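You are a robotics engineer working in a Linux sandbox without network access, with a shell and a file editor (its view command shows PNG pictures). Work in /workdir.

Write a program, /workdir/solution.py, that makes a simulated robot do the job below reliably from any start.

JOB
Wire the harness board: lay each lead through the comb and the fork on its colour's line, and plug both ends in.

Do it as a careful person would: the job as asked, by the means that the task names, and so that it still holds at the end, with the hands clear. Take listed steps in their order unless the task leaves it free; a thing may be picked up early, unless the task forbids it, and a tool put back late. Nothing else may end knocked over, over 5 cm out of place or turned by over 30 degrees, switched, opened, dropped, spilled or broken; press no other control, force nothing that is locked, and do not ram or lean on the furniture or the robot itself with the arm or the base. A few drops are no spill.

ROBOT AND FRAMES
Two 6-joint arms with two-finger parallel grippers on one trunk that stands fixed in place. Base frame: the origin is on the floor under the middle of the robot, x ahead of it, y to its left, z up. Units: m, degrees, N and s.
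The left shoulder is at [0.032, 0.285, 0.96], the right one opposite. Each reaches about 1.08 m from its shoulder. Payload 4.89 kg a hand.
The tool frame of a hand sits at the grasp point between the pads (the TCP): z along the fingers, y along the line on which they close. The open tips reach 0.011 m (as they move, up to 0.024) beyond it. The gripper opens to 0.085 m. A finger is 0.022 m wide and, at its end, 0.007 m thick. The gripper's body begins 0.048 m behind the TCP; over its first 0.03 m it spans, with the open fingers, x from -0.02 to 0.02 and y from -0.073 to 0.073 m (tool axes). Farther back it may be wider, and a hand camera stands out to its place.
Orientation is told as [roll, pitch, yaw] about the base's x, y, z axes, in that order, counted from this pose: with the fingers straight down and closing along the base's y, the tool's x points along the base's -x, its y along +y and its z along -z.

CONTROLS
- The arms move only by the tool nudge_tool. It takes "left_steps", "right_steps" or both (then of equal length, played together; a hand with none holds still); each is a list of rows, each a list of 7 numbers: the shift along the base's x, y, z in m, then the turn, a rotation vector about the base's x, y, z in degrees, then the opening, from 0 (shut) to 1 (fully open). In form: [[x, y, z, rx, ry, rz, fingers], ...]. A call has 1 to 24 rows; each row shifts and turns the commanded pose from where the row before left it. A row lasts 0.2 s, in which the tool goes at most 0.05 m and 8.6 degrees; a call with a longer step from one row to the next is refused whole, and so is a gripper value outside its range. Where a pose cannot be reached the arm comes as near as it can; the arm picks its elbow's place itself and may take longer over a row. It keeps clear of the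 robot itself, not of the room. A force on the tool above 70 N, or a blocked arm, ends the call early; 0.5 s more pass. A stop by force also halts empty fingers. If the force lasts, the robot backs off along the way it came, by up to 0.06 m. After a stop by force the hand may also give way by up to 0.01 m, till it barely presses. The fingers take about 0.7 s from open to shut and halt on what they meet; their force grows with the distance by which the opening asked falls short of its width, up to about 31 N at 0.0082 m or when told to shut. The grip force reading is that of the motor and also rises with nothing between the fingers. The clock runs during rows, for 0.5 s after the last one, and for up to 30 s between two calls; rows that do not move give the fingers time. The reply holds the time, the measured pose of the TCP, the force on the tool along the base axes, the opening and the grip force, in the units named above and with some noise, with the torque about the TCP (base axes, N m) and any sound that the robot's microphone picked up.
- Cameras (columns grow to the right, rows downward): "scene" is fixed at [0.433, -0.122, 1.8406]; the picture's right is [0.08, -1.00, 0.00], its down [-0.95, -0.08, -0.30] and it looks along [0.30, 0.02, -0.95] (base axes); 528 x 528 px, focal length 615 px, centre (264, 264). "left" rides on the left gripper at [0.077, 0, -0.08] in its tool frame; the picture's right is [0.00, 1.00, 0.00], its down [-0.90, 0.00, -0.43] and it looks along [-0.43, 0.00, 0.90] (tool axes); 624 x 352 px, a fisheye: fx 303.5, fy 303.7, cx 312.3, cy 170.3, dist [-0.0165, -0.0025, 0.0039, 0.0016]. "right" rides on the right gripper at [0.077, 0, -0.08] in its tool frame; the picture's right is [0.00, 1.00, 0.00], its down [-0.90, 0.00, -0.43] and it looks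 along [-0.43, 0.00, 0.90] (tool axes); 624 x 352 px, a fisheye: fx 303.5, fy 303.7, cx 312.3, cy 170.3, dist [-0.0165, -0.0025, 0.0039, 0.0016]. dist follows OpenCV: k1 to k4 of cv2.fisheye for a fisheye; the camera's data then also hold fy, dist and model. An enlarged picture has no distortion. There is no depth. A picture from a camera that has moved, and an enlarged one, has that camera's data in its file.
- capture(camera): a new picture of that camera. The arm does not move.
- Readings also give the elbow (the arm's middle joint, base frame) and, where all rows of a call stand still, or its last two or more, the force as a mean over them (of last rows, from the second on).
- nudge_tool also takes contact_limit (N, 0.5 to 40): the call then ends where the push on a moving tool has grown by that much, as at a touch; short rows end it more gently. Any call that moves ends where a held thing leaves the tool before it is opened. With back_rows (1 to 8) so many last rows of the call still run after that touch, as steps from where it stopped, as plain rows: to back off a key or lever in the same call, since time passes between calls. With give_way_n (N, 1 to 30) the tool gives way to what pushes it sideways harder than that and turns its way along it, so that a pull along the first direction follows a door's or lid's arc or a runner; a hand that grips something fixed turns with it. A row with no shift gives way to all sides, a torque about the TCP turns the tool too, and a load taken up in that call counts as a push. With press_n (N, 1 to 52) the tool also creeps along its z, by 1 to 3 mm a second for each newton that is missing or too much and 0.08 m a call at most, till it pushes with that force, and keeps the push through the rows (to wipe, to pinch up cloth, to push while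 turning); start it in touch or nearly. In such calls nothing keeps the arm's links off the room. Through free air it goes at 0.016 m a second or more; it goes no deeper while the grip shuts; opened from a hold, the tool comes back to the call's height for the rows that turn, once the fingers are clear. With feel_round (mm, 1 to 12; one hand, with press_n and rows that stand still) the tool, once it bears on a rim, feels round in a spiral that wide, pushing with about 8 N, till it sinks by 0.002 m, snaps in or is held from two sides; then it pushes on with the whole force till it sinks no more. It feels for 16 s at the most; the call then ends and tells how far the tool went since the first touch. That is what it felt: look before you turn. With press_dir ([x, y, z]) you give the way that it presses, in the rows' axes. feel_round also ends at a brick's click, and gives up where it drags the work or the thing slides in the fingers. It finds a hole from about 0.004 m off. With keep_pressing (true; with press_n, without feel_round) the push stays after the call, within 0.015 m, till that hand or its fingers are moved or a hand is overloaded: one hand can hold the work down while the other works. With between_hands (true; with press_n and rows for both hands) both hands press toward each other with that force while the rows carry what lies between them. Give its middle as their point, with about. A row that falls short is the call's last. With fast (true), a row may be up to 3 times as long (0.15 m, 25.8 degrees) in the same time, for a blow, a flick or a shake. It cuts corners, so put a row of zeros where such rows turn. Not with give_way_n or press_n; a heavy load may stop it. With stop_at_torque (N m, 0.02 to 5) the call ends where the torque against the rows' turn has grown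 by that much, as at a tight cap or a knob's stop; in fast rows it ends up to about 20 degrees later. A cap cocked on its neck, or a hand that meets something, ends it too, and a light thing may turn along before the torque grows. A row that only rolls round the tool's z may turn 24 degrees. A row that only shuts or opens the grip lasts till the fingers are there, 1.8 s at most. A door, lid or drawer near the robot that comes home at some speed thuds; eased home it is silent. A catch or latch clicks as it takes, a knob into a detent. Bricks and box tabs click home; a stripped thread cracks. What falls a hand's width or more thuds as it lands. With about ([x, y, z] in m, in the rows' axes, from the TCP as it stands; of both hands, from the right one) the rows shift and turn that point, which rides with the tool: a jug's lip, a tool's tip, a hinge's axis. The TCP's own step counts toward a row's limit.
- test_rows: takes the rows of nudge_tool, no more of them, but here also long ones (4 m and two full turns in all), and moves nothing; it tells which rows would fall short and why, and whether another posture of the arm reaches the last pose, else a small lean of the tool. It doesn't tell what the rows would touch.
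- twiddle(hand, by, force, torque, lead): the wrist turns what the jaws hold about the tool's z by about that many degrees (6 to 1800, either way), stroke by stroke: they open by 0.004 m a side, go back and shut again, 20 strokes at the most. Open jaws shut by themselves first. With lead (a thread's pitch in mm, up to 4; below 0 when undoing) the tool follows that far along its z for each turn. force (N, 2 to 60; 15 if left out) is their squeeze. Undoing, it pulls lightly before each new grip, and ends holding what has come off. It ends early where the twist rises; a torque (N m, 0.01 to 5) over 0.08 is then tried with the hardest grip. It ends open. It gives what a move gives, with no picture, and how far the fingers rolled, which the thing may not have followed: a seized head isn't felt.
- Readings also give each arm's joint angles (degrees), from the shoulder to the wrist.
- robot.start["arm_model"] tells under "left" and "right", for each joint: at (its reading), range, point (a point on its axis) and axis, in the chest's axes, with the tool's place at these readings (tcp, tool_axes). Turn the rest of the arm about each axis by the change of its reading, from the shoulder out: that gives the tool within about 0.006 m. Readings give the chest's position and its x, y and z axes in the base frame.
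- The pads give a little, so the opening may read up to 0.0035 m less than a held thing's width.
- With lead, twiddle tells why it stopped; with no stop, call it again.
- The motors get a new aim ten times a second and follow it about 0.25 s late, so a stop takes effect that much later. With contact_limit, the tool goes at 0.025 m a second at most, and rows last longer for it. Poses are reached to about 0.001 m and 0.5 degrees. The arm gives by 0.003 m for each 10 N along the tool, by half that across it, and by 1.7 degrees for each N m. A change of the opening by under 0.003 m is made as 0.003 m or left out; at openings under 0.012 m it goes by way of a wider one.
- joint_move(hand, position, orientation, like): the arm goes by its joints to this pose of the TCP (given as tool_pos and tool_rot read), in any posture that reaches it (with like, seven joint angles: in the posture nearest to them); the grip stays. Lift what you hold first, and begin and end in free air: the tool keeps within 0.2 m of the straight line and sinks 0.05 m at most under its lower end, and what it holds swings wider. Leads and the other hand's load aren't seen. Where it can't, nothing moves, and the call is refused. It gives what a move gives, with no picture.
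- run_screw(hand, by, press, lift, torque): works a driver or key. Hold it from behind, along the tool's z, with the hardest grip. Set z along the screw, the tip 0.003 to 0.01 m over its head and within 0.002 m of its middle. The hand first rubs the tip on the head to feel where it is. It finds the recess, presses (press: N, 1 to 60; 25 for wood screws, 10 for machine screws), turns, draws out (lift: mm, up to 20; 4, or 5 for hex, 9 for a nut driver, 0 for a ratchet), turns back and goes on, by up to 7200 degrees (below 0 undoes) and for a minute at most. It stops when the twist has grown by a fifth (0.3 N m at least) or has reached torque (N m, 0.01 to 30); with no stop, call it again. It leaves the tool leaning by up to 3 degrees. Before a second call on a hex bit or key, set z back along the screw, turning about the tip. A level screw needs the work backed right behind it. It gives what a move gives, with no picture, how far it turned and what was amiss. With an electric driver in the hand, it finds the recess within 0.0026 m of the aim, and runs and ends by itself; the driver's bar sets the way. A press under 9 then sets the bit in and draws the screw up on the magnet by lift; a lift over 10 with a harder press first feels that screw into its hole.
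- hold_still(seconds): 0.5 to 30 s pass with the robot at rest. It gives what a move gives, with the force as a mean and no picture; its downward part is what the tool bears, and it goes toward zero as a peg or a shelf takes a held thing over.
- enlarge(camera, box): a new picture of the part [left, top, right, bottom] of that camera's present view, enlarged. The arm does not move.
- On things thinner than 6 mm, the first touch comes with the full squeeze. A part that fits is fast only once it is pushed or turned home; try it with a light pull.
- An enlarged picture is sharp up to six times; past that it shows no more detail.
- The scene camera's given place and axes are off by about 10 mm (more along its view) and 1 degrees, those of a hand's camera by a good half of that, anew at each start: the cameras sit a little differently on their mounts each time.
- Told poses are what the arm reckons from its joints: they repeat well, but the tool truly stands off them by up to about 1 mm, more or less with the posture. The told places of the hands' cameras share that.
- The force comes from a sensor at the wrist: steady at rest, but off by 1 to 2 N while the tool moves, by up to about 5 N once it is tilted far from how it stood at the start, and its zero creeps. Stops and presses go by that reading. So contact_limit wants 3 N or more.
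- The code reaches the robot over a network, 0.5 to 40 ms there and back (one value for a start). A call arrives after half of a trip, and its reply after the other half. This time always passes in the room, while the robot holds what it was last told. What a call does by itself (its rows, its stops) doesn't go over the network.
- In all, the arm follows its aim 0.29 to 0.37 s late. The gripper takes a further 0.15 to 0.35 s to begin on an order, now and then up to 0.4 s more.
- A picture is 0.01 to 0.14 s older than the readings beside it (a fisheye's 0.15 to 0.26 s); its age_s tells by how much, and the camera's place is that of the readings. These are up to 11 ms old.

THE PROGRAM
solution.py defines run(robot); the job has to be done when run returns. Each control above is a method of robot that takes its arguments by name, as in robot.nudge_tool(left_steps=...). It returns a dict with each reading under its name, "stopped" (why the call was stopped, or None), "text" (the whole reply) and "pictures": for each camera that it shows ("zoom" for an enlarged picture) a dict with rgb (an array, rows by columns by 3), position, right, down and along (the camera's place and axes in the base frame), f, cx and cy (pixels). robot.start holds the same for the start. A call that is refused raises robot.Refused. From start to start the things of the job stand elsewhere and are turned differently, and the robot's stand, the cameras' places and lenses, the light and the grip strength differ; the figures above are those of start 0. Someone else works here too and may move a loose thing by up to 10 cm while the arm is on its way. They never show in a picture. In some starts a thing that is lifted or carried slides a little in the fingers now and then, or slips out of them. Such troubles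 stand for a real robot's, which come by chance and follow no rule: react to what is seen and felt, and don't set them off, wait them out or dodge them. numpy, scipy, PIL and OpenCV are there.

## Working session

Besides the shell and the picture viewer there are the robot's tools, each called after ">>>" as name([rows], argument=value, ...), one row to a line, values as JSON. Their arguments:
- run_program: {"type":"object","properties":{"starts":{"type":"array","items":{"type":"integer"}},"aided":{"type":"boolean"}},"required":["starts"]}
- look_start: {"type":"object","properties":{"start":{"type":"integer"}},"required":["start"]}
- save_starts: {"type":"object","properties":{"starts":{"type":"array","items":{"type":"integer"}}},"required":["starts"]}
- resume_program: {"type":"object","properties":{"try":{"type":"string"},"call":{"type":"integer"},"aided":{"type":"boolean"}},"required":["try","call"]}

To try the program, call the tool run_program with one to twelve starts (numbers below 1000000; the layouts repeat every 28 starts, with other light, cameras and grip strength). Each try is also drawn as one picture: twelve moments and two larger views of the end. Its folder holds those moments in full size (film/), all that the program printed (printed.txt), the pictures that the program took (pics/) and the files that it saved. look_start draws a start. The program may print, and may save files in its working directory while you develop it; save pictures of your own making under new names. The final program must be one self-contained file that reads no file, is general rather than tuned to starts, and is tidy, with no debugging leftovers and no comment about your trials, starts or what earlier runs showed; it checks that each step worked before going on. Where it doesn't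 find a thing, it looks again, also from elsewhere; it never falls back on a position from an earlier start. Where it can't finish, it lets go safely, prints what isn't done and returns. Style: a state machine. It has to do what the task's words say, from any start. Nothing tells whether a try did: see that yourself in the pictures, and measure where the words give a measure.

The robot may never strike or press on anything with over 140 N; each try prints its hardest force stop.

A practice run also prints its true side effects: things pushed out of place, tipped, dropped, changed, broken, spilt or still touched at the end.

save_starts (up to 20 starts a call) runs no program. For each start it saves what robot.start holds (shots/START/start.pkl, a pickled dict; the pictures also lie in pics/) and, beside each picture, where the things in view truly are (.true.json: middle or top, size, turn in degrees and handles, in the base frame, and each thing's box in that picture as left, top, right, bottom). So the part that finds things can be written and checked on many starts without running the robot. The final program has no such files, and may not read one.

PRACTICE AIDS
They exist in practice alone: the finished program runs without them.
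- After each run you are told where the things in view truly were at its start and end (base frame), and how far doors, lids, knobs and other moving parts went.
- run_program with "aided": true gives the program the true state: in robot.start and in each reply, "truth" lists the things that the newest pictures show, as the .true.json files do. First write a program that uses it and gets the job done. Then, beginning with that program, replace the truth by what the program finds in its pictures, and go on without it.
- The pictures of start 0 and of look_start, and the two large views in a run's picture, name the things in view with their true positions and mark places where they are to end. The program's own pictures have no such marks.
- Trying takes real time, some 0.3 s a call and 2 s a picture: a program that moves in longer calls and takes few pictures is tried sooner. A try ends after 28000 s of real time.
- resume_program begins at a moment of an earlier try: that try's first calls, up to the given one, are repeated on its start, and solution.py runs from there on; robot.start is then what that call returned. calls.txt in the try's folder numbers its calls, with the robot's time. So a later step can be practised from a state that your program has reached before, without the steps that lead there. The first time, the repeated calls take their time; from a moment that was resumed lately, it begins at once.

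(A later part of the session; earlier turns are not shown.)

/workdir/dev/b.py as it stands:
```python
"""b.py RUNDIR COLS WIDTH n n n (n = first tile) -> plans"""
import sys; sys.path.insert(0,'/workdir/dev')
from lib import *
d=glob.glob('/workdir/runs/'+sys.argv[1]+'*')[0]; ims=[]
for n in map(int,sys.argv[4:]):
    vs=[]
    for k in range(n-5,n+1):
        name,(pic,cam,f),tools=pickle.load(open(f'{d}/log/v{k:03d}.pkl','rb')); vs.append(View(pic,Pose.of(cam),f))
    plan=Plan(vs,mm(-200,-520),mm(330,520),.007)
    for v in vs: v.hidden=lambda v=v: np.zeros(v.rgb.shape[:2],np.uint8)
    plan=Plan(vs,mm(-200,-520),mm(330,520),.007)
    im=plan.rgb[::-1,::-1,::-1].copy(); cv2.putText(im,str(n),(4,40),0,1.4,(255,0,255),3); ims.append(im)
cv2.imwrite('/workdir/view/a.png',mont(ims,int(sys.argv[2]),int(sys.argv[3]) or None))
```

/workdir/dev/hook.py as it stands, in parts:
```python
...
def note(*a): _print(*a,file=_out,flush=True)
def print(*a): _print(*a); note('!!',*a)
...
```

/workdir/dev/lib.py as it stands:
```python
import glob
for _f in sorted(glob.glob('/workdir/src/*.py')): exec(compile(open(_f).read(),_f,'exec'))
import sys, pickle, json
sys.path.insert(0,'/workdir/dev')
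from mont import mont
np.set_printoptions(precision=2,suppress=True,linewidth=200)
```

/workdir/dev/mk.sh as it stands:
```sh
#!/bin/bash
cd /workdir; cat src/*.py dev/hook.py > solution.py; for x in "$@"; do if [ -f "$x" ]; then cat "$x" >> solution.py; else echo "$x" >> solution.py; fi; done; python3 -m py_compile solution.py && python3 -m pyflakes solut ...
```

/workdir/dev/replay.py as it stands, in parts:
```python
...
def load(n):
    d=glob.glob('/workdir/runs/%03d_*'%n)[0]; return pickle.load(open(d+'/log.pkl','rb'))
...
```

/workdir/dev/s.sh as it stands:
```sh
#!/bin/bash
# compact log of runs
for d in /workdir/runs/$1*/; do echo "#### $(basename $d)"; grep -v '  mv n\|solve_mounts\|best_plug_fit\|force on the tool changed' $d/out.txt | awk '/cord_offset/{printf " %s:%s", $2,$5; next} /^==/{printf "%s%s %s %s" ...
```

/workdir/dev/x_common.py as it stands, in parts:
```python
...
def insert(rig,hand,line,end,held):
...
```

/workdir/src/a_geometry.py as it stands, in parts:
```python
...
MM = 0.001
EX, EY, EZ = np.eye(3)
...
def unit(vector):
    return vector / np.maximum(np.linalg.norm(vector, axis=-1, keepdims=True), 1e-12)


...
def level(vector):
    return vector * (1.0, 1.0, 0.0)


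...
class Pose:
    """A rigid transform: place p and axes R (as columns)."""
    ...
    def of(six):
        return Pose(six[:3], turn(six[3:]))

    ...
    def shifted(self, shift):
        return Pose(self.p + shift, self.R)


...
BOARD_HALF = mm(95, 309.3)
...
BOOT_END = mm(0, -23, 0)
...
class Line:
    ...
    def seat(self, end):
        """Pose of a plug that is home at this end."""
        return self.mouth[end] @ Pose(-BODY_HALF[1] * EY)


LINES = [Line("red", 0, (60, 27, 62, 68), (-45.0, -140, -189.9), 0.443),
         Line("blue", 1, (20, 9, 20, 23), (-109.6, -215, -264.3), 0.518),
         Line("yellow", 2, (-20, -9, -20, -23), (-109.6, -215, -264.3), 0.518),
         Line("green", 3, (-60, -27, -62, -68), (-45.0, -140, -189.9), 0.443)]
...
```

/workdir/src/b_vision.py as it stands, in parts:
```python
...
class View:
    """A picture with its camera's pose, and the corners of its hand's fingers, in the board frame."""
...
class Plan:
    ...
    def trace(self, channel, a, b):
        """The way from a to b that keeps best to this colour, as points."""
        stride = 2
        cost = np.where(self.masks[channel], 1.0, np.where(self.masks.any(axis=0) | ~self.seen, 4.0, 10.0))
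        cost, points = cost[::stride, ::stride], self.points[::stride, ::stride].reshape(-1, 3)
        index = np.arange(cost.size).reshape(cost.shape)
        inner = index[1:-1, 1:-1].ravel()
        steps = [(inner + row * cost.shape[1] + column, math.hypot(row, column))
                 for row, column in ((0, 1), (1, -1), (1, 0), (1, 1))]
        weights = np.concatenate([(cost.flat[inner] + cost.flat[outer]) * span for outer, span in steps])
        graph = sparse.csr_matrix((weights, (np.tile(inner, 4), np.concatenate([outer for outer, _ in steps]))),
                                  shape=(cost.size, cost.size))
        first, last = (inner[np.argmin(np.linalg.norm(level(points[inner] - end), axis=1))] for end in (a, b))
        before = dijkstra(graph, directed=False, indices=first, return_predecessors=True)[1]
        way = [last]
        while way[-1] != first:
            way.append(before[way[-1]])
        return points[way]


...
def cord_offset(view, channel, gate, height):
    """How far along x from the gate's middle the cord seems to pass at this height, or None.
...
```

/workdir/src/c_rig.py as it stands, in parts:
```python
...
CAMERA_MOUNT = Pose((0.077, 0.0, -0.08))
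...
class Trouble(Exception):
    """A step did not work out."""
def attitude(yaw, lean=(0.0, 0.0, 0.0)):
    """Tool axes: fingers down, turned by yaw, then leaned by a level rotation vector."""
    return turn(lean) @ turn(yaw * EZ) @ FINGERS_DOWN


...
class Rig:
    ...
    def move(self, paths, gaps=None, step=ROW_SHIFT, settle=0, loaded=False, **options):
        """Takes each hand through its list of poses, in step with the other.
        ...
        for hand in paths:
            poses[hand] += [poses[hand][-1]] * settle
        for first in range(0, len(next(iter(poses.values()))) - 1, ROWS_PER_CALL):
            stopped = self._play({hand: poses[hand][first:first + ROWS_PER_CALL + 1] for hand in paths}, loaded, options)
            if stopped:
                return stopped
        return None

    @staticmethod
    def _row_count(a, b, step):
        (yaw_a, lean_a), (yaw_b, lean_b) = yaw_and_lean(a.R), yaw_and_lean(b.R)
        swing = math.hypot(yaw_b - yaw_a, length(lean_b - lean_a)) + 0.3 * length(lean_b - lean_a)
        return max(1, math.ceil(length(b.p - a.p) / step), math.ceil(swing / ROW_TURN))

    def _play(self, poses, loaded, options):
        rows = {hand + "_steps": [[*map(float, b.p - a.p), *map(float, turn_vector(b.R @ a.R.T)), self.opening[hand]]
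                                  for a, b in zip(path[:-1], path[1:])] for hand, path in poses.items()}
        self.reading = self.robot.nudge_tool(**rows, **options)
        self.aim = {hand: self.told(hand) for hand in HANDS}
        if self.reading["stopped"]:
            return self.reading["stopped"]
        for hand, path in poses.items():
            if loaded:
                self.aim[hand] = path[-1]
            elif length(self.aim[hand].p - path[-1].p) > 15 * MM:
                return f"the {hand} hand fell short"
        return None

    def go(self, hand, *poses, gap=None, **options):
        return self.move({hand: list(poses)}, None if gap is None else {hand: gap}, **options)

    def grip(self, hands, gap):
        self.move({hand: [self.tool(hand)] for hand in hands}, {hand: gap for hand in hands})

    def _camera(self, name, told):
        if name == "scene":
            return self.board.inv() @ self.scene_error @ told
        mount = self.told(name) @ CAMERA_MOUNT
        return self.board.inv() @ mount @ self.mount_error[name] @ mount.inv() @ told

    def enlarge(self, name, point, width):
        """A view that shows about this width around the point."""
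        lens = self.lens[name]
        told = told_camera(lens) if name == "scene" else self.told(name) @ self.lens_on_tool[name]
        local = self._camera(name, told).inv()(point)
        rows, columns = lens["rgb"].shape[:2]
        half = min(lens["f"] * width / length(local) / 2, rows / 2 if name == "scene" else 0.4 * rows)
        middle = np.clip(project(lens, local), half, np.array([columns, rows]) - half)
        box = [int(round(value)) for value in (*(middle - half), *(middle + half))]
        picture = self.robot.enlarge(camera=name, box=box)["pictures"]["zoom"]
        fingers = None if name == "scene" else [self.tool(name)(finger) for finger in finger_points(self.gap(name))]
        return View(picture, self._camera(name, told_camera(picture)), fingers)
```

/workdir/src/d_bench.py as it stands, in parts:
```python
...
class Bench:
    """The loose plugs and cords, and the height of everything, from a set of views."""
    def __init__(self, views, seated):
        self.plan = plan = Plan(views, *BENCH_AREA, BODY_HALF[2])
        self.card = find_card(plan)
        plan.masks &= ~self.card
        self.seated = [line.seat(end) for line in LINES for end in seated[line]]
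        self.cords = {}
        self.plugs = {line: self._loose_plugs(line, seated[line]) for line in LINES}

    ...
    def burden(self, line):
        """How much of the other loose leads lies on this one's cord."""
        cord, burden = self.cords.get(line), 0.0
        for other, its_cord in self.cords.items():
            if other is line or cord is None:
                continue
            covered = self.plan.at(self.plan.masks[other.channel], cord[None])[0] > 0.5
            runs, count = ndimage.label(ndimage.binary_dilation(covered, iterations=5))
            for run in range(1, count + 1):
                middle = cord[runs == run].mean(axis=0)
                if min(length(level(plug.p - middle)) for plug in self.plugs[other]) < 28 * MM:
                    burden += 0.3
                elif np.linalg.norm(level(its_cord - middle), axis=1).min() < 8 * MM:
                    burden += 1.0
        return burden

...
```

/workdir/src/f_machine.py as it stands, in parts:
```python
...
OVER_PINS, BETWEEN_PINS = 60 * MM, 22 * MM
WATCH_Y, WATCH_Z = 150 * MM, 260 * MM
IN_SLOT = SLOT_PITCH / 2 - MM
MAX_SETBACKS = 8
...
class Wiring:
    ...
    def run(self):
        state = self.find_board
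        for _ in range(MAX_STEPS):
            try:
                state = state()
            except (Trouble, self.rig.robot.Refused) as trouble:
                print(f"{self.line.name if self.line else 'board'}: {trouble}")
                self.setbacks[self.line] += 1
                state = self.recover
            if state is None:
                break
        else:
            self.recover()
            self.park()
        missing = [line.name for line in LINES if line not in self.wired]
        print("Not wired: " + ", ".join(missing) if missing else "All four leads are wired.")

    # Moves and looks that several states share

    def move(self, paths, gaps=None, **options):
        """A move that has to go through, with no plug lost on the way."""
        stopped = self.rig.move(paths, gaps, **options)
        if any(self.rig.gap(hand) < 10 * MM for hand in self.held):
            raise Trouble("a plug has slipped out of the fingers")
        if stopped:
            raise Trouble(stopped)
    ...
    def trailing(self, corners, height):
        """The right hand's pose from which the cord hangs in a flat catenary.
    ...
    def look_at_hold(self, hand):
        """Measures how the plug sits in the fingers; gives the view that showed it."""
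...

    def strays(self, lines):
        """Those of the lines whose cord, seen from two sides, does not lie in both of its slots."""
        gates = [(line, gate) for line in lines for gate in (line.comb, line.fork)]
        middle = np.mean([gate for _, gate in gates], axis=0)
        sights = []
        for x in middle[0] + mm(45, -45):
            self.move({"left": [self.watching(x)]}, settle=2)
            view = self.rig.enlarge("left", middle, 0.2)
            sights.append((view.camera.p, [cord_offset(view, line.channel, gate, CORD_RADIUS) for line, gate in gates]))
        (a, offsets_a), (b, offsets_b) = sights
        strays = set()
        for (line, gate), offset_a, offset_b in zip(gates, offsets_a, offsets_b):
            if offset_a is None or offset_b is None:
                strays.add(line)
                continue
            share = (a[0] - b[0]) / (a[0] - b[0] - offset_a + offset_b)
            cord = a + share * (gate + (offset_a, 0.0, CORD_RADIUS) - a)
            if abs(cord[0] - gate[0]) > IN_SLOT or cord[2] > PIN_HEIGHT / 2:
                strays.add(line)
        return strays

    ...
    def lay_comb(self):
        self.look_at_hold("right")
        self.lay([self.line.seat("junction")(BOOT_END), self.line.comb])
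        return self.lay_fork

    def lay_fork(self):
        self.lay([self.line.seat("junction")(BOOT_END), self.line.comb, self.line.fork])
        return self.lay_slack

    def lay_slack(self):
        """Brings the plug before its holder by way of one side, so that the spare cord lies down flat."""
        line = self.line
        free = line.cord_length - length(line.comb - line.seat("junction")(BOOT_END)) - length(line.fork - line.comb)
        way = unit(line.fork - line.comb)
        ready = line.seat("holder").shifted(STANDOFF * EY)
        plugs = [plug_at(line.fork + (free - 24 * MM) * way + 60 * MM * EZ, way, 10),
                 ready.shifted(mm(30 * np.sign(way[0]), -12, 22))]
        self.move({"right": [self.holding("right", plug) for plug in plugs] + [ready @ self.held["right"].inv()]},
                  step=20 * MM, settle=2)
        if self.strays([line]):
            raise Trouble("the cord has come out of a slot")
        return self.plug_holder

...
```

View /workdir/view/a.png

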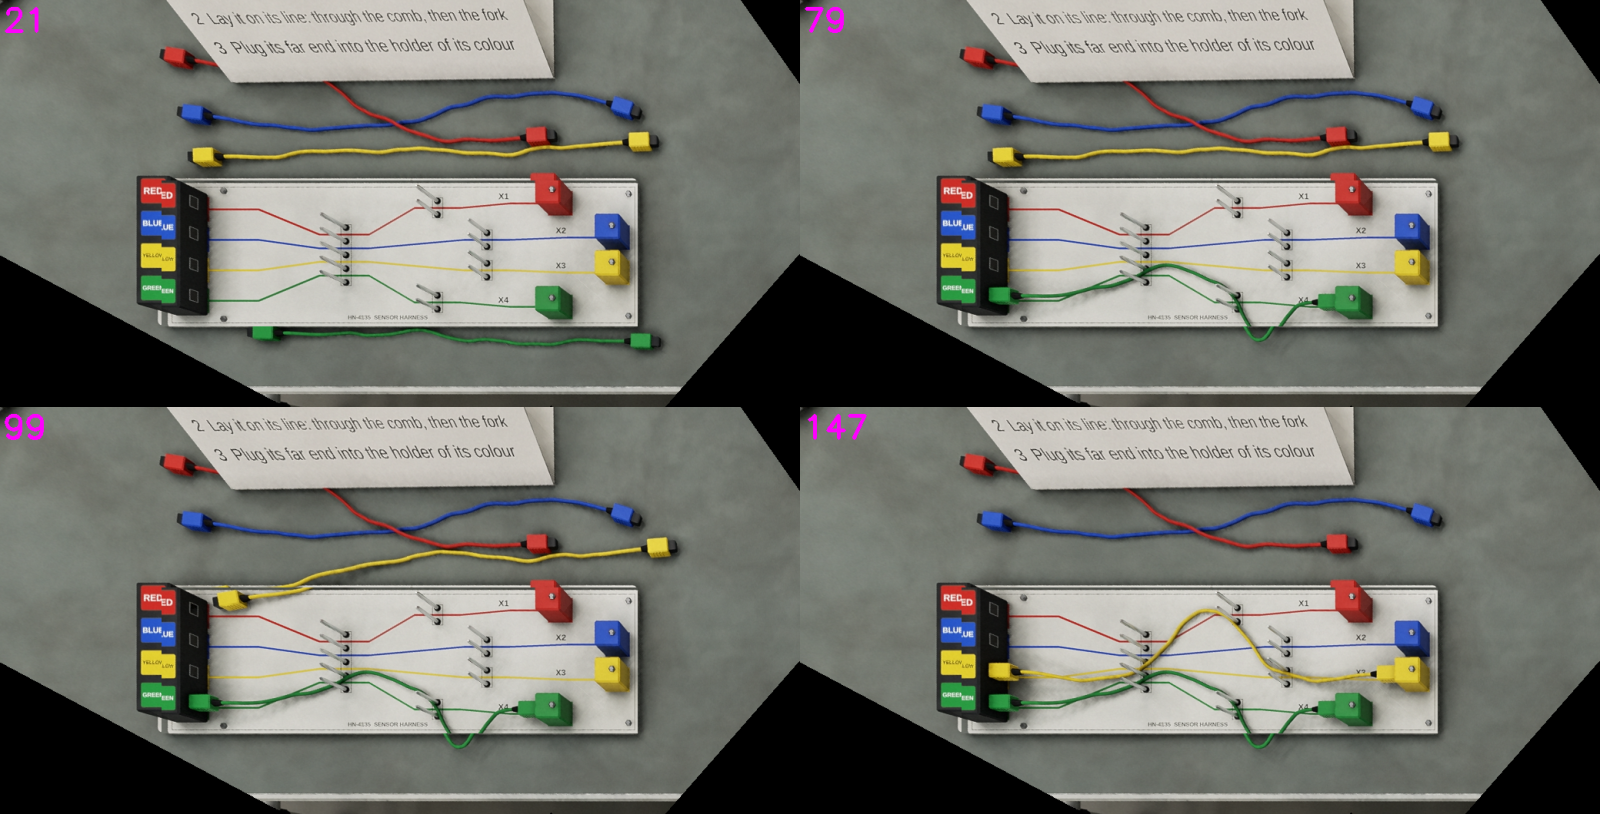

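```bash
cd /workdir && cat > dev/ed.py <<'E'
def sub(p,a,b,n=1):
    s=open(p).read(); assert s.count(a)>=1,(p,a); open(p,'w').write(s.replace(a,b) if n==0 else s.replace(a,b,n))
def cut(p,a,b,new):
    s=open(p).read(); i=s.index(a); j=s.index(b,i); open(p,'w').write(s[:i]+new+s[j:])
G='src/a_geometry.py'; V='src/b_vision.py'; R='src/c_rig.py'; B='src/d_bench.py'; H='src/e_handling.py'; M='src/f_machine.py'; D='dev/hook.py'
E
python3 - <<'E'
exec(open('dev/ed.py').read())
sub(V,'''        cost = np.where(self.masks[channel], 1.0, np.where(self.masks.any(axis=0) | ~self.seen, 4.0, 10.0))
''','''        cost = np.select([self.masks[channel], ~self.seen, self.masks.any(axis=0)], [1.0, 2.5, 5.0], 10.0)
''')
sub(B,'''        plan.masks &= ~self.card
''','''        plan.masks &= ~self.card
        plan.seen &= ~self.card
''')
sub(B,'''        """How much of the other loose leads lies on this one's cord."""''','''        """How much of the other loose leads lies on this one's cord, or on the board where it is to go."""''')
sub(B,'''            covered = self''','''            burden += 0.6 * np.any(np.all(np.abs(its_cord[:, :2]) < BOARD_HALF - 12 * MM, axis=1))
            covered = self''')
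sub(M,'WATCH_Y, WATCH_Z = 150 * MM, 260 * MM\n','WATCH_Y, WATCH_Z = 150 * MM, 260 * MM\n')
cut(M,'    @staticmethod\n    def watching','    def strays','''    @staticmethod
    def watching(x, y=WATCH_Y):
        """The left hand's pose whose camera looks down the board from over this place."""
        R = attitude(90, -45 * EX)
        return Pose(np.array([x, y, WATCH_Z]) - R @ CAMERA_MOUNT.p, R)

    def lay(self, corners):
        """Sights the cord over the last corner, a slot, and lowers it in; tells whether it went in.

        The cord is stiff and wavy, so the hand's aim is corrected by what the other hand's camera sees.
        """
        *before, gate = corners
        ways = unit(np.diff(level(np.array(corners)), axis=0))
        camera = self.watching(*(gate - min(0.115, WATCH_Y - gate[1]) * ways[-1])[:2])
        aim, wanted = gate.copy(), 6 * MM * (ways[-1] - ways[0])[0]

        def offset(*heights):
            self.move({"left": [camera] * len(heights),
                       "right": [self.trailing([*before, aim], height) for height in heights]}, step=25 * MM, settle=2)
            view = self.rig.enlarge("left", gate + heights[-1] * EZ, 0.11)
            return cord_offset(view, self.line.channel, gate, heights[-1])

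        for _ in range(10):
            seen = offset(OVER_PINS)
            if seen is None:
                break
            aim -= np.clip(1.2 * (seen - wanted), -18 * MM, 18 * MM) * EX
            if abs(seen - wanted) < 4 * MM:
                seen = offset(OVER_PINS, BETWEEN_PINS)
                if seen is None or abs(seen) < IN_SLOT:
                    return seen is not None
                self.move({"right": [self.trailing([*before, aim], OVER_PINS)]}, step=25 * MM)
                wanted -= math.copysign(5 * MM, seen)
                aim -= math.copysign(6 * MM, seen) * EX
        return False

    def lay_again(self, why):
        self.note(why)
        if self.setbacks[self.line] % 3 == 0:
            return self.recover
        return self.lay_comb

''')
sub(M,'''                print(f"{self.line.name if self.line else 'board'}: {trouble}")
                self.setbacks[self.line] += 1
''','''                self.note(trouble)
''')
sub(M,'''    # Moves and looks''','''    def note(self, setback):
        print(f"{self.line.name if self.line else 'board'}: {setback}")
        self.setbacks[self.line] += 1

    # Moves and looks''')
sub(M,'''        self.lay([self.line.seat("junction")(BOOT_END), self.line.comb])
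        return self.lay_fork
''','''        if not self.lay([self.line.seat("junction")(BOOT_END), self.line.comb]):
            return self.lay_again("the cord does not drop into the comb")
        return self.lay_fork
''')
sub(M,'''        self.lay([self.line.seat("junction")(BOOT_END), self.line.comb, self.line.fork])
''','''        if not self.lay([self.line.seat("junction")(BOOT_END), self.line.comb, self.line.fork]):
            return self.lay_again("the cord does not drop into the fork")
''')
sub(M,'''            raise Trouble("the cord has come out of a slot")''','''            return self.lay_again("the cord has come out of a slot")''')
sub(M,'''        self.look_at_hold("right")
        if not''','''        self.look_at_hold("right")
        tool = self.rig.tool("right")
        if tool.p[2] < 0.1:
            self.move({"right": [tool.shifted(25 * MM * EZ + 5 * MM * EY)]}, contact_limit=10)
        if not''')
E
python3 - <<'E'
import sys; sys.path.insert(0,'/workdir/dev')
from lib import *
d='/workdir/runs/016_start3'
for n,seated in ((21,[]),(99,[3]),(147,[2,3])):
    vs=[]
    for k in range(n-5,n+1):
        name,(pic,cam,f),tools=pickle.load(open(f'{d}/log/v{k:03d}.pkl','rb')); vs.append(View(pic,Pose.of(cam),f))
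    b=Bench(vs,{l:({'junction','holder'} if l.channel in seated else set()) for l in LINES}); print([(l.name,b.burden(l)) for l in LINES])
E
sed -i 's/^ABORT=2/ABORT=3/' dev/hook.py; dev/mk.sh
```

```text
[('red', np.float64(0.0)), ('blue', np.float64(1.0)), ('yellow', np.float64(0.0)), ('green', np.float64(0.0))]
[('red', np.float64(0.6)), ('blue', np.float64(1.6)), ('yellow', np.float64(0.0)), ('green', 0.0)]
[('red', np.float64(0.0)), ('blue', np.float64(1.0)), ('yellow', 0.0), ('green', 0.0)]
```

>>> run_program(starts=[0,3,5,13,22,10])

```text
start 0: the program ran to its end; ended at 371 s after 262 calls; force stops 0; side effects: none; picture: runs/017_start0/film.png
truly, at the start (base frame, m): sensor lead middle [0.958, -0.18, 0.744]; lead plug middle [0.927, 0.054, 0.748], turned 20.0 degrees; lead plug middle [0.937, -0.42, 0.747], turned 179.0 degrees; sensor lead middle [1.015, 0.033, 0.743]; lead plug middle [1.041, 0.313, 0.747], turned -5.0 degrees; lead plug middle [0.988, -0.248, 0.747], turned 175.0 degrees; sensor lead middle [0.947, -0.013, 0.743]; lead plug middle [0.99, 0.263, 0.747], turned -8.0 degrees; lead plug middle [0.899, -0.289, 0.747], turned 174.0 degrees; sensor lead middle [0.637, -0.141, 0.743]; lead plug middle [0.644, 0.103, 0.747], turned -2.0 degrees; lead plug middle [0.63, -0.385, 0.747], turned 178.0 degrees
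truly, at the end (base frame, m): sensor lead middle [0.819, -0.023, 0.759]; lead plug middle [0.838, 0.192, 0.772], turned 0.0 degrees; lead plug middle [0.846, -0.227, 0.772], turned 180.0 degrees; sensor lead middle [0.775, -0.056, 0.762]; lead plug middle [0.798, 0.192, 0.772], turned 0.0 degrees; lead plug middle [0.801, -0.302, 0.771], turned -180.0 degrees; sensor lead middle [0.78, -0.056, 0.761]; lead plug middle [0.758, 0.192, 0.772], turned 0.0 degrees; lead plug middle [0.755, -0.302, 0.772], turned -180.0 degrees; sensor lead middle [0.721, -0.03, 0.759]; lead plug middle [0.718, 0.192, 0.772], turned 0.0 degrees; lead plug middle [0.71, -0.227, 0.771], turned -180.0 degrees
All four leads are wired.

start 3: the program ran to its end; ended at 147 s after 123 calls; force stops 0; side effects: none; picture: runs/017_start3/film.png
truly, at the start (base frame, m): sensor lead middle [1.022, 0.003, 0.745]; lead plug middle [1.082, 0.236, 0.747], turned -10.0 degrees; lead plug middle [0.979, -0.231, 0.747], turned -176.0 degrees; sensor lead middle [1.013, -0.065, 0.743]; lead plug middle [1.008, 0.214, 0.747], turned -7.0 degrees; lead plug middle [1.016, -0.342, 0.747], turned 162.0 degrees; sensor lead middle [0.963, -0.082, 0.743]; lead plug middle [0.953, 0.2, 0.747], turned 2.0 degrees; lead plug middle [0.973, -0.364, 0.747], turned -178.0 degrees; sensor lead middle [0.719, -0.122, 0.743]; lead plug middle [0.724, 0.123, 0.747], turned -1.0 degrees; lead plug middle [0.713, -0.366, 0.747], turned 179.0 degrees
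truly, at the end (base frame, m): sensor lead middle [0.965, 0.032, 0.747]; lead plug middle [0.949, 0.272, 0.751], turned 3.0 degrees; lead plug middle [0.98, -0.21, 0.747], turned -178.0 degrees; sensor lead middle [0.981, -0.051, 0.743]; lead plug middle [0.948, 0.228, 0.748], turned -6.0 degrees; lead plug middle [1.018, -0.33, 0.747], turned -178.0 degrees; sensor lead middle [0.956, -0.082, 0.743]; lead plug middle [0.933, 0.199, 0.747], turned 3.0 degrees; lead plug middle [0.973, -0.363, 0.747], turned -178.0 degrees; sensor lead middle [0.771, -0.03, 0.759]; lead plug middle [0.768, 0.192, 0.772], turned 0.0 degrees; lead plug middle [0.76, -0.227, 0.772], turned 180.0 degrees; wiring chart middle [1.087, 0.019, 0.873], turned -77.0 degrees; parts bin middle [1.2, -0.62, 0.79], turned -88.0 degrees; wire coil middle [1.22, 0.52, 0.753], turned -25.0 degrees
red: the lead has moved
yellow: a plug lies where it cannot be taken
yellow: a plug lies where it cannot be taken

start 5: the program ran to its end; ended at 344 s after 276 calls; force stops 0; side effects: hb blue lead b is still touched; picture: runs/017_start5/film.png
truly, at the start (base frame, m): sensor lead middle [0.943, -0.073, 0.743]; lead plug middle [0.942, 0.171, 0.747], turned 0.0 degrees; lead plug middle [0.944, -0.318, 0.747], turned -180.0 degrees; sensor lead middle [1.002, -0.056, 0.745]; lead plug middle [0.98, 0.225, 0.747], turned 5.0 degrees; lead plug middle [1.028, -0.335, 0.748], turned 178.0 degrees; sensor lead middle [0.898, 0.051, 0.743]; lead plug middle [0.878, 0.333, 0.747], turned 4.0 degrees; lead plug middle [0.918, -0.23, 0.747], turned -176.0 degrees; sensor lead middle [0.652, 0.053, 0.743]; lead plug middle [0.653, 0.298, 0.747], turned 0.0 degrees; lead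 plug middle [0.651, -0.191, 0.747], turned 180.0 degrees
truly, at the end (base frame, m): sensor lead middle [0.817, -0.022, 0.76]; lead plug middle [0.838, 0.192, 0.772], turned 0.0 degrees; lead plug middle [0.846, -0.227, 0.772], turned 180.0 degrees; sensor lead middle [0.702, -0.129, 0.842]; lead plug middle [0.81, 0.08, 0.759], turned -10.0 degrees; lead plug middle [0.554, -0.231, 1.018], turned 149.0 degrees; sensor lead middle [0.78, -0.056, 0.759]; lead plug middle [0.758, 0.192, 0.772], turned 0.0 degrees; lead plug middle [0.755, -0.302, 0.772], turned -180.0 degrees; sensor lead middle [0.721, -0.03, 0.758]; lead plug middle [0.718, 0.192, 0.772], turned 0.0 degrees; lead plug middle [0.71, -0.226, 0.77], turned 179.0 degrees; wiring chart middle [0.914, -0.241, 0.834], turned -148.0 degrees
blue: the lead has moved
blue: the cord does not drop into the comb
blue: the cord does not drop into the comb

start 13: the program ran to its end; ended at 177 s after 140 calls; force stops 0; side effects: none; picture: runs/017_start13/film.png
truly, at the start (base frame, m): sensor lead middle [0.943, 0.0, 0.743]; lead plug middle [0.943, 0.245, 0.747], turned 0.0 degrees; lead plug middle [0.943, -0.244, 0.747], turned 180.0 degrees; sensor lead middle [0.904, 0.129, 0.744]; lead plug middle [0.86, 0.402, 0.747], turned 16.0 degrees; lead plug middle [1.003, -0.118, 0.747], turned -136.0 degrees; sensor lead middle [0.888, -0.02, 0.743]; lead plug middle [0.883, 0.262, 0.749], turned -1.0 degrees; lead plug middle [0.899, -0.302, 0.747], turned -178.0 degrees; sensor lead middle [0.67, 0.019, 0.743]; lead plug middle [0.666, 0.264, 0.747], turned 1.0 degrees; lead plug middle [0.674, -0.225, 0.747], turned -179.0 degrees
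truly, at the end (base frame, m): sensor lead middle [0.943, 0.0, 0.743]; lead plug middle [0.943, 0.245, 0.747], turned 0.0 degrees; lead plug middle [0.943, -0.244, 0.747], turned 180.0 degrees; sensor lead middle [0.906, 0.128, 0.744]; lead plug middle [0.86, 0.402, 0.747], turned 17.0 degrees; lead plug middle [1.001, -0.123, 0.747], turned -138.0 degrees; sensor lead middle [0.882, -0.054, 0.746]; lead plug middle [0.86, 0.226, 0.759], turned 3.0 degrees; lead plug middle [0.902, -0.334, 0.747], turned -172.0 degrees; sensor lead middle [0.721, 0.02, 0.759]; lead plug middle [0.718, 0.242, 0.772], turned 1.0 degrees; lead plug middle [0.71, -0.177, 0.772], turned 180.0 degrees; wiring chart middle [1.132, 0.043, 0.873], turned -93.0 degrees; parts bin middle [1.15, -0.57, 0.79], turned -88.0 degrees
yellow: the fingers have missed a plug
blue: a plug has slipped out of the fingers
yellow: the lead has moved

start 22: the program ran to its end; ended at 408 s after 297 calls; force stops 0; side effects: none; picture: runs/017_start22/film.png
truly, at the start (base frame, m): sensor lead middle [0.952, -0.082, 0.744]; lead plug middle [0.961, 0.161, 0.747], turned 1.0 degrees; lead plug middle [0.942, -0.325, 0.747], turned -176.0 degrees; sensor lead middle [0.952, 0.065, 0.744]; lead plug middle [0.925, 0.341, 0.747], turned 0.0 degrees; lead plug middle [1.065, -0.182, 0.747], turned -138.0 degrees; sensor lead middle [0.927, -0.083, 0.743]; lead plug middle [0.89, 0.195, 0.747], turned 11.0 degrees; lead plug middle [0.982, -0.358, 0.747], turned -173.0 degrees; sensor lead middle [0.671, 0.032, 0.743]; lead plug middle [0.674, 0.276, 0.747], turned 0.0 degrees; lead plug middle [0.666, -0.213, 0.747], turned 179.0 degrees
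truly, at the end (base frame, m): sensor lead middle [0.818, 0.027, 0.759]; lead plug middle [0.838, 0.242, 0.772], turned 0.0 degrees; lead plug middle [0.846, -0.177, 0.772], turned 179.0 degrees; sensor lead middle [0.779, -0.008, 0.76]; lead plug middle [0.798, 0.242, 0.772], turned 1.0 degrees; lead plug middle [0.801, -0.252, 0.772], turned 180.0 degrees; sensor lead middle [0.781, -0.006, 0.762]; lead plug middle [0.758, 0.242, 0.772], turned 0.0 degrees; lead plug middle [0.755, -0.252, 0.771], turned 180.0 degrees; sensor lead middle [0.72, 0.02, 0.758]; lead plug middle [0.718, 0.242, 0.772], turned 0.0 degrees; lead plug middle [0.71, -0.177, 0.771], turned -180.0 degrees
blue: the lead has moved
All four leads are wired.

start 10: the program ran to its end; ended at 23 s after 24 calls; force stops 0; side effects: none; picture: runs/017_start10/film.png
truly, at the start (base frame, m): sensor lead middle [1.033, -0.034, 0.744]; lead plug middle [0.983, 0.204, 0.747], turned 1.0 degrees; lead plug middle [1.079, -0.272, 0.747], turned 179.0 degrees; sensor lead middle [1.037, -0.085, 0.743]; lead plug middle [1.023, 0.196, 0.747], turned 4.0 degrees; lead plug middle [1.047, -0.366, 0.747], turned -178.0 degrees; sensor lead middle [0.953, 0.113, 0.743]; lead plug middle [0.938, 0.394, 0.747], turned 3.0 degrees; lead plug middle [0.967, -0.169, 0.747], turned -177.0 degrees; sensor lead middle [0.701, -0.049, 0.743]; lead plug middle [0.705, 0.196, 0.747], turned -1.0 degrees; lead plug middle [0.696, -0.293, 0.747], turned 179.0 degrees
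truly, at the end (base frame, m): sensor lead middle [1.033, -0.034, 0.744]; lead plug middle [0.983, 0.204, 0.747], turned 1.0 degrees; lead plug middle [1.079, -0.272, 0.747], turned 179.0 degrees; sensor lead middle [1.037, -0.085, 0.743]; lead plug middle [1.023, 0.196, 0.747], turned 4.0 degrees; lead plug middle [1.047, -0.366, 0.747], turned -178.0 degrees; sensor lead middle [0.953, 0.113, 0.743]; lead plug middle [0.938, 0.394, 0.747], turned 3.0 degrees; lead plug middle [0.967, -0.169, 0.747], turned -177.0 degrees; sensor lead middle [0.701, -0.049, 0.743]; lead plug middle [0.705, 0.196, 0.747], turned -1.0 degrees; lead plug middle [0.696, -0.293, 0.747], turned 179.0 degrees
board: the board is not to be seen
board: the board is not to be seen
board: the board is not to be seen
```

```bash
cd /workdir; dev/s.sh 017
```

```text
#### 017_start0
 | n0 t0 find_board | n2 t3 calibrate
n14 t17 survey | n21 t21 look green | n24 t26 grasp | n28 t34 carry | n32 t42 plug_junction | n39 t52 lay_comb n42:-3.3 n44:-2.6 | n44 t57 lay_fork n46:3.2 n48:-3.3 n50:1.0 | n50 t63 lay_slack n53:2.9 n53:3.1 n55:0.0 n55:1.3 | n55 t70 plug_holder
n62 t81 survey | n69 t84 look red | n72 t90 relocate | n79 t104 look red | n82 t108 grasp | n86 t115 carry | n90 t124 plug_junction | n97 t134 lay_comb n100:13.2 n102:2.3 n104:1.2 | n104 t140 lay_fork n106:-5.6 n108:2.6 n110:-4.0 | n110 t147 lay_slack n113:-3.6 n113:-5.1 n115:-3.3 n115:-4.6 | n115 t153 plug_holder
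n122 t163 survey | n129 t167 look yellow | n132 t172 relocate | n139 t186 look yellow | n142 t189 relocate | n149 t203 look yellow | n152 t206 grasp | n156 t214 carry | n160 t223 plug_junction | n167 t233 lay_comb n170:-0.1 n172:-0.2 | n172 t238 lay_fork n174:-3.9 n176:-1.0 | n176 t243 lay_slack n179:1.2 n179:3.4 n181:2.2 n181:3.6 | n181 t249 plug_holder
n188 t259 survey | n195 t263 look blue | n198 t268 relocate | n205 t282 look blue | n208 t286 relocate | n215 t299 look blue | n218 t303 grasp | n222 t310 carry | n226 t319 plug_junction | n233 t329 lay_comb n236:4.3 n238:1.3 n240:1.1 | n240 t336 lay_fork n242:-2.9 n244:-2.0 | n244 t341 lay_slack n247:-2.5 n247:-8.9 n249:-0.2 n249:-6.5 | n249 t347 plug_holder
n256 t358 survey | n256 t358 inspect n259:-3.2 n259:-2.2 n259:2.5 n259:-0.7 n259:-2.3 n259:-8.2 n259:1.7 n259:3.8 n261:-2.6 n261:-1.4 n261:3.0 n261:0.1 n261:-0.1 n261:-6.7 n261:2.3 n261:3.1
!! All four leads are wired.

end n262 t371 cpu 16

#### 017_start10
 | n0 t0 find_board
!! board: the board is not to be seen
 | n4 t5 recover | n10 t10 find_board
!! board: the board is not to be seen
 | n14 t14 recover | n20 t20 find_board
!! board: the board is not to be seen
 | n24 t23 recover
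ABORT

#### 017_start13
 | n0 t0 find_board | n2 t3 calibrate
n14 t16 survey | n21 t20 look green | n24 t24 relocate
     n29 stopped in row 6 (right hand): the held thing left the tool; the commanded pose is now the | None
 | n31 t37 look green | n34 t40 relocate | n41 t53 look green | n44 t56 grasp | n48 t64 carry | n52 t72 plug_junction | n59 t81 lay_comb n62:-3.2 n64:-2.7 | n64 t86 lay_fork n66:4.7 n68:-5.2 n70:0.9 | n70 t92 lay_slack n73:2.8 n73:2.2 n75:3.5 n75:2.2 | n75 t97 plug_holder
n82 t107 survey | n89 t110 look yellow | n92 t115 relocate
!! yellow: the fingers have missed a plug
 | n95 t122 recover
     n96 stopped in row 1 (left hand): the held thing left the tool; the commanded pose is now the  | None

n101 t128 survey | n108 t131 look blue | n111 t137 relocate
     n115 stopped in row 5 (right hand): the held thing left the tool; the commanded pose is now the | None

!! blue: a plug has slipped out of the fingers
 | n115 t146 recover
n121 t151 survey | n128 t155 look yellow | n131 t160 relocate | n138 t173 look yellow
!! yellow: the lead has moved
 | n140 t177 recover
ABORT

#### 017_start22
 | n0 t0 find_board | n2 t2 calibrate
n14 t16 survey | n21 t20 look green | n24 t25 relocate | n31 t38 look green | n34 t42 relocate | n41 t55 look green | n44 t58 grasp | n48 t66 carry | n52 t74 plug_junction | n59 t84 lay_comb n62:-2.6 n64:-2.0 | n64 t89 lay_fork n66:5.2 n68:-5.1 n70:1.5 | n70 t95 lay_slack n73:3.4 n73:3.8 n75:4.2 n75:3.4 | n75 t100 plug_holder
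n82 t110 survey | n89 t114 look blue | n92 t119 relocate | n99 t134 look blue
!! blue: the lead has moved
 | n101 t137 recover
n107 t143 survey | n114 t147 look red | n117 t152 relocate | n124 t167 look red | n127 t170 grasp | n131 t178 carry | n135 t186 plug_junction | n142 t196 lay_comb n145:14.1 n147:2.3 n149:1.9 | n149 t202 lay_fork n151:-5.8 n153:3.6 n155:-3.2 | n155 t209 lay_slack n158:-3.0 n158:-3.7 n160:-2.3 n160:-3.2 | n160 t215 plug_holder
n167 t224 survey | n174 t228 look blue | n177 t233 relocate | n184 t246 look blue | n187 t250 grasp | n191 t257 carry | n195 t266 plug_junction | n202 t275 lay_comb n205:6.4 n207:0.9 n209:1.6 | n209 t282 lay_fork n211:-3.1 n213:-2.0 | n213 t286 lay_slack n216:-1.9 n216:-0.6 n218:-1.9 n218:-0.5 | n218 t293 plug_holder
n225 t302 survey | n232 t306 look yellow | n235 t311 relocate | n242 t324 look yellow | n245 t327 relocate | n252 t340 look yellow | n255 t344 grasp | n259 t352 carry | n263 t361 plug_junction | n270 t370 lay_comb n273:-0.3 n275:-0.3 | n275 t376 lay_fork n277:-2.7 n279:-0.6 | n279 t380 lay_slack n282:1.0 n282:4.5 n284:2.4 n284:0.0 | n284 t386 plug_holder
n291 t396 survey | n291 t396 inspect n294:-2.8 n294:-1.7 n294:3.1 n294:0.0 n294:1.0 n294:4.1 n294:-2.0 n294:-2.3 n296:-2.0 n296:-1.7 n296:3.8 n296:0.0 n296:2.6 n296:0.2 n296:-1.7 n296:-3.3
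!! All four leads are wired.

end n297 t408 cpu 18

#### 017_start3
 | n0 t0 find_board | n2 t3 calibrate
n14 t16 survey | n21 t20 look green | n24 t25 relocate | n31 t38 look green | n34 t42 grasp | n38 t49 carry | n42 t57 plug_junction | n49 t66 lay_comb n52:-2.8 n54:-2.5 | n54 t71 lay_fork n56:2.9 n58:-2.4 n60:0.4 | n60 t76 lay_slack n63:3.2 n63:0.0 n65:3.7 n65:0.4 | n65 t82 plug_holder
n72 t92 survey | n79 t95 look red | n82 t101 relocate | n89 t114 look red
!! red: the lead has moved
 | n91 t118 recover
n97 t123 survey | n104 t127 look yellow | n107 t132 relocate
!! yellow: a plug lies where it cannot be taken
 | n107 t132 recover
n113 t138 survey | n120 t141 look yellow | n123 t146 relocate
!! yellow: a plug lies where it cannot be taken
 | n123 t146 recover
ABORT

#### 017_start5
 | n0 t0 find_board | n2 t2 calibrate
n14 t16 survey | n21 t20 look green | n24 t25 grasp | n28 t33 carry | n32 t41 plug_junction | n39 t51 lay_comb n42:-4.3 n44:0.6 n46:-3.1 | n46 t57 lay_fork n48:3.9 n50:-4.9 n52:0.7 | n52 t63 lay_slack n55:2.5 n55:2.4 n57:3.1 n57:1.6 | n57 t69 plug_holder
n64 t79 survey | n71 t83 look yellow | n74 t88 grasp | n78 t96 carry | n82 t105 plug_junction | n89 t115 lay_comb n92:-1.3 n94:0.2 | n94 t120 lay_fork n96:-4.5 n98:-1.5 | n98 t124 lay_slack n101:2.2 n101:3.3 n103:2.8 n103:6.0 | n103 t131 plug_holder
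n110 t141 survey | n117 t144 look red | n120 t149 grasp | n124 t157 carry | n128 t165 plug_junction | n135 t175 lay_comb n138:13.2 n140:1.5 n142:2.1 | n142 t182 lay_fork n144:-7.4 n146:1.7 n148:-4.4 | n148 t188 lay_slack n151:-2.5 n151:-0.7 n153:-2.0 n153:-5.7 | n153 t194 plug_holder
n160 t204 survey | n167 t208 look blue | n170 t213 relocate | n177 t227 look blue
!! blue: the lead has moved
 | n180 t231 recover
n186 t236 survey | n193 t240 look blue | n196 t246 relocate | n203 t259 look blue | n206 t262 relocate | n213 t276 look blue | n216 t279 grasp | n220 t287 carry | n224 t296 plug_junction | n231 t306 lay_comb n234:16.8 n236:-2.1
     n237  | pop
 n238:14.2 n241:11.9 n243:10.4 n245:9.7 n247:9.2 n249:8.5 n251:6.4 n253:6.5 n255:6.3
!! blue: the cord does not drop into the comb
 | n255 t327 lay_comb n258:6.1 n260:6.2 n262:6.1 n264:6.3 n266:6.8 n268:7.4 n270:8.3 n272:8.1 n274:8.3 n276:8.4
!! blue: the cord does not drop into the comb
 | n276 t344 recover
ABORT
```

```bash
cd /workdir && python3 dev/b.py 017_start5 2 800 167 193; cp view/a.png view/b.png;  python3 dev/b.py 017_start3 2 800 79 104; python3 - <<'E'
import cv2,numpy as np
cv2.imwrite('/workdir/view/a.png',np.vstack([cv2.imread('/workdir/view/b.png'),cv2.imread('/workdir/view/a.png')]))
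E
ls runs/017_start5/film | head -20; python3 - <<'E'
import json
for s in (0,3,5,13):
  for c in ('scene','left','right'):
    d=json.load(open(f'/workdir/shots/{s}/pics/000_{c}.true.json'))
    for t in d['things']:
        if t['name'] not in('lead plug','sensor lead'): print(s,c,t)
E
```

```text
00_0s.png
01_16s.png
02_46s.png
03_66s.png
04_88s.png
05_110s.png
06_138s.png
07_171s.png
08_203s.png
09_246s.png
10_309s.png
11_344s.png
```

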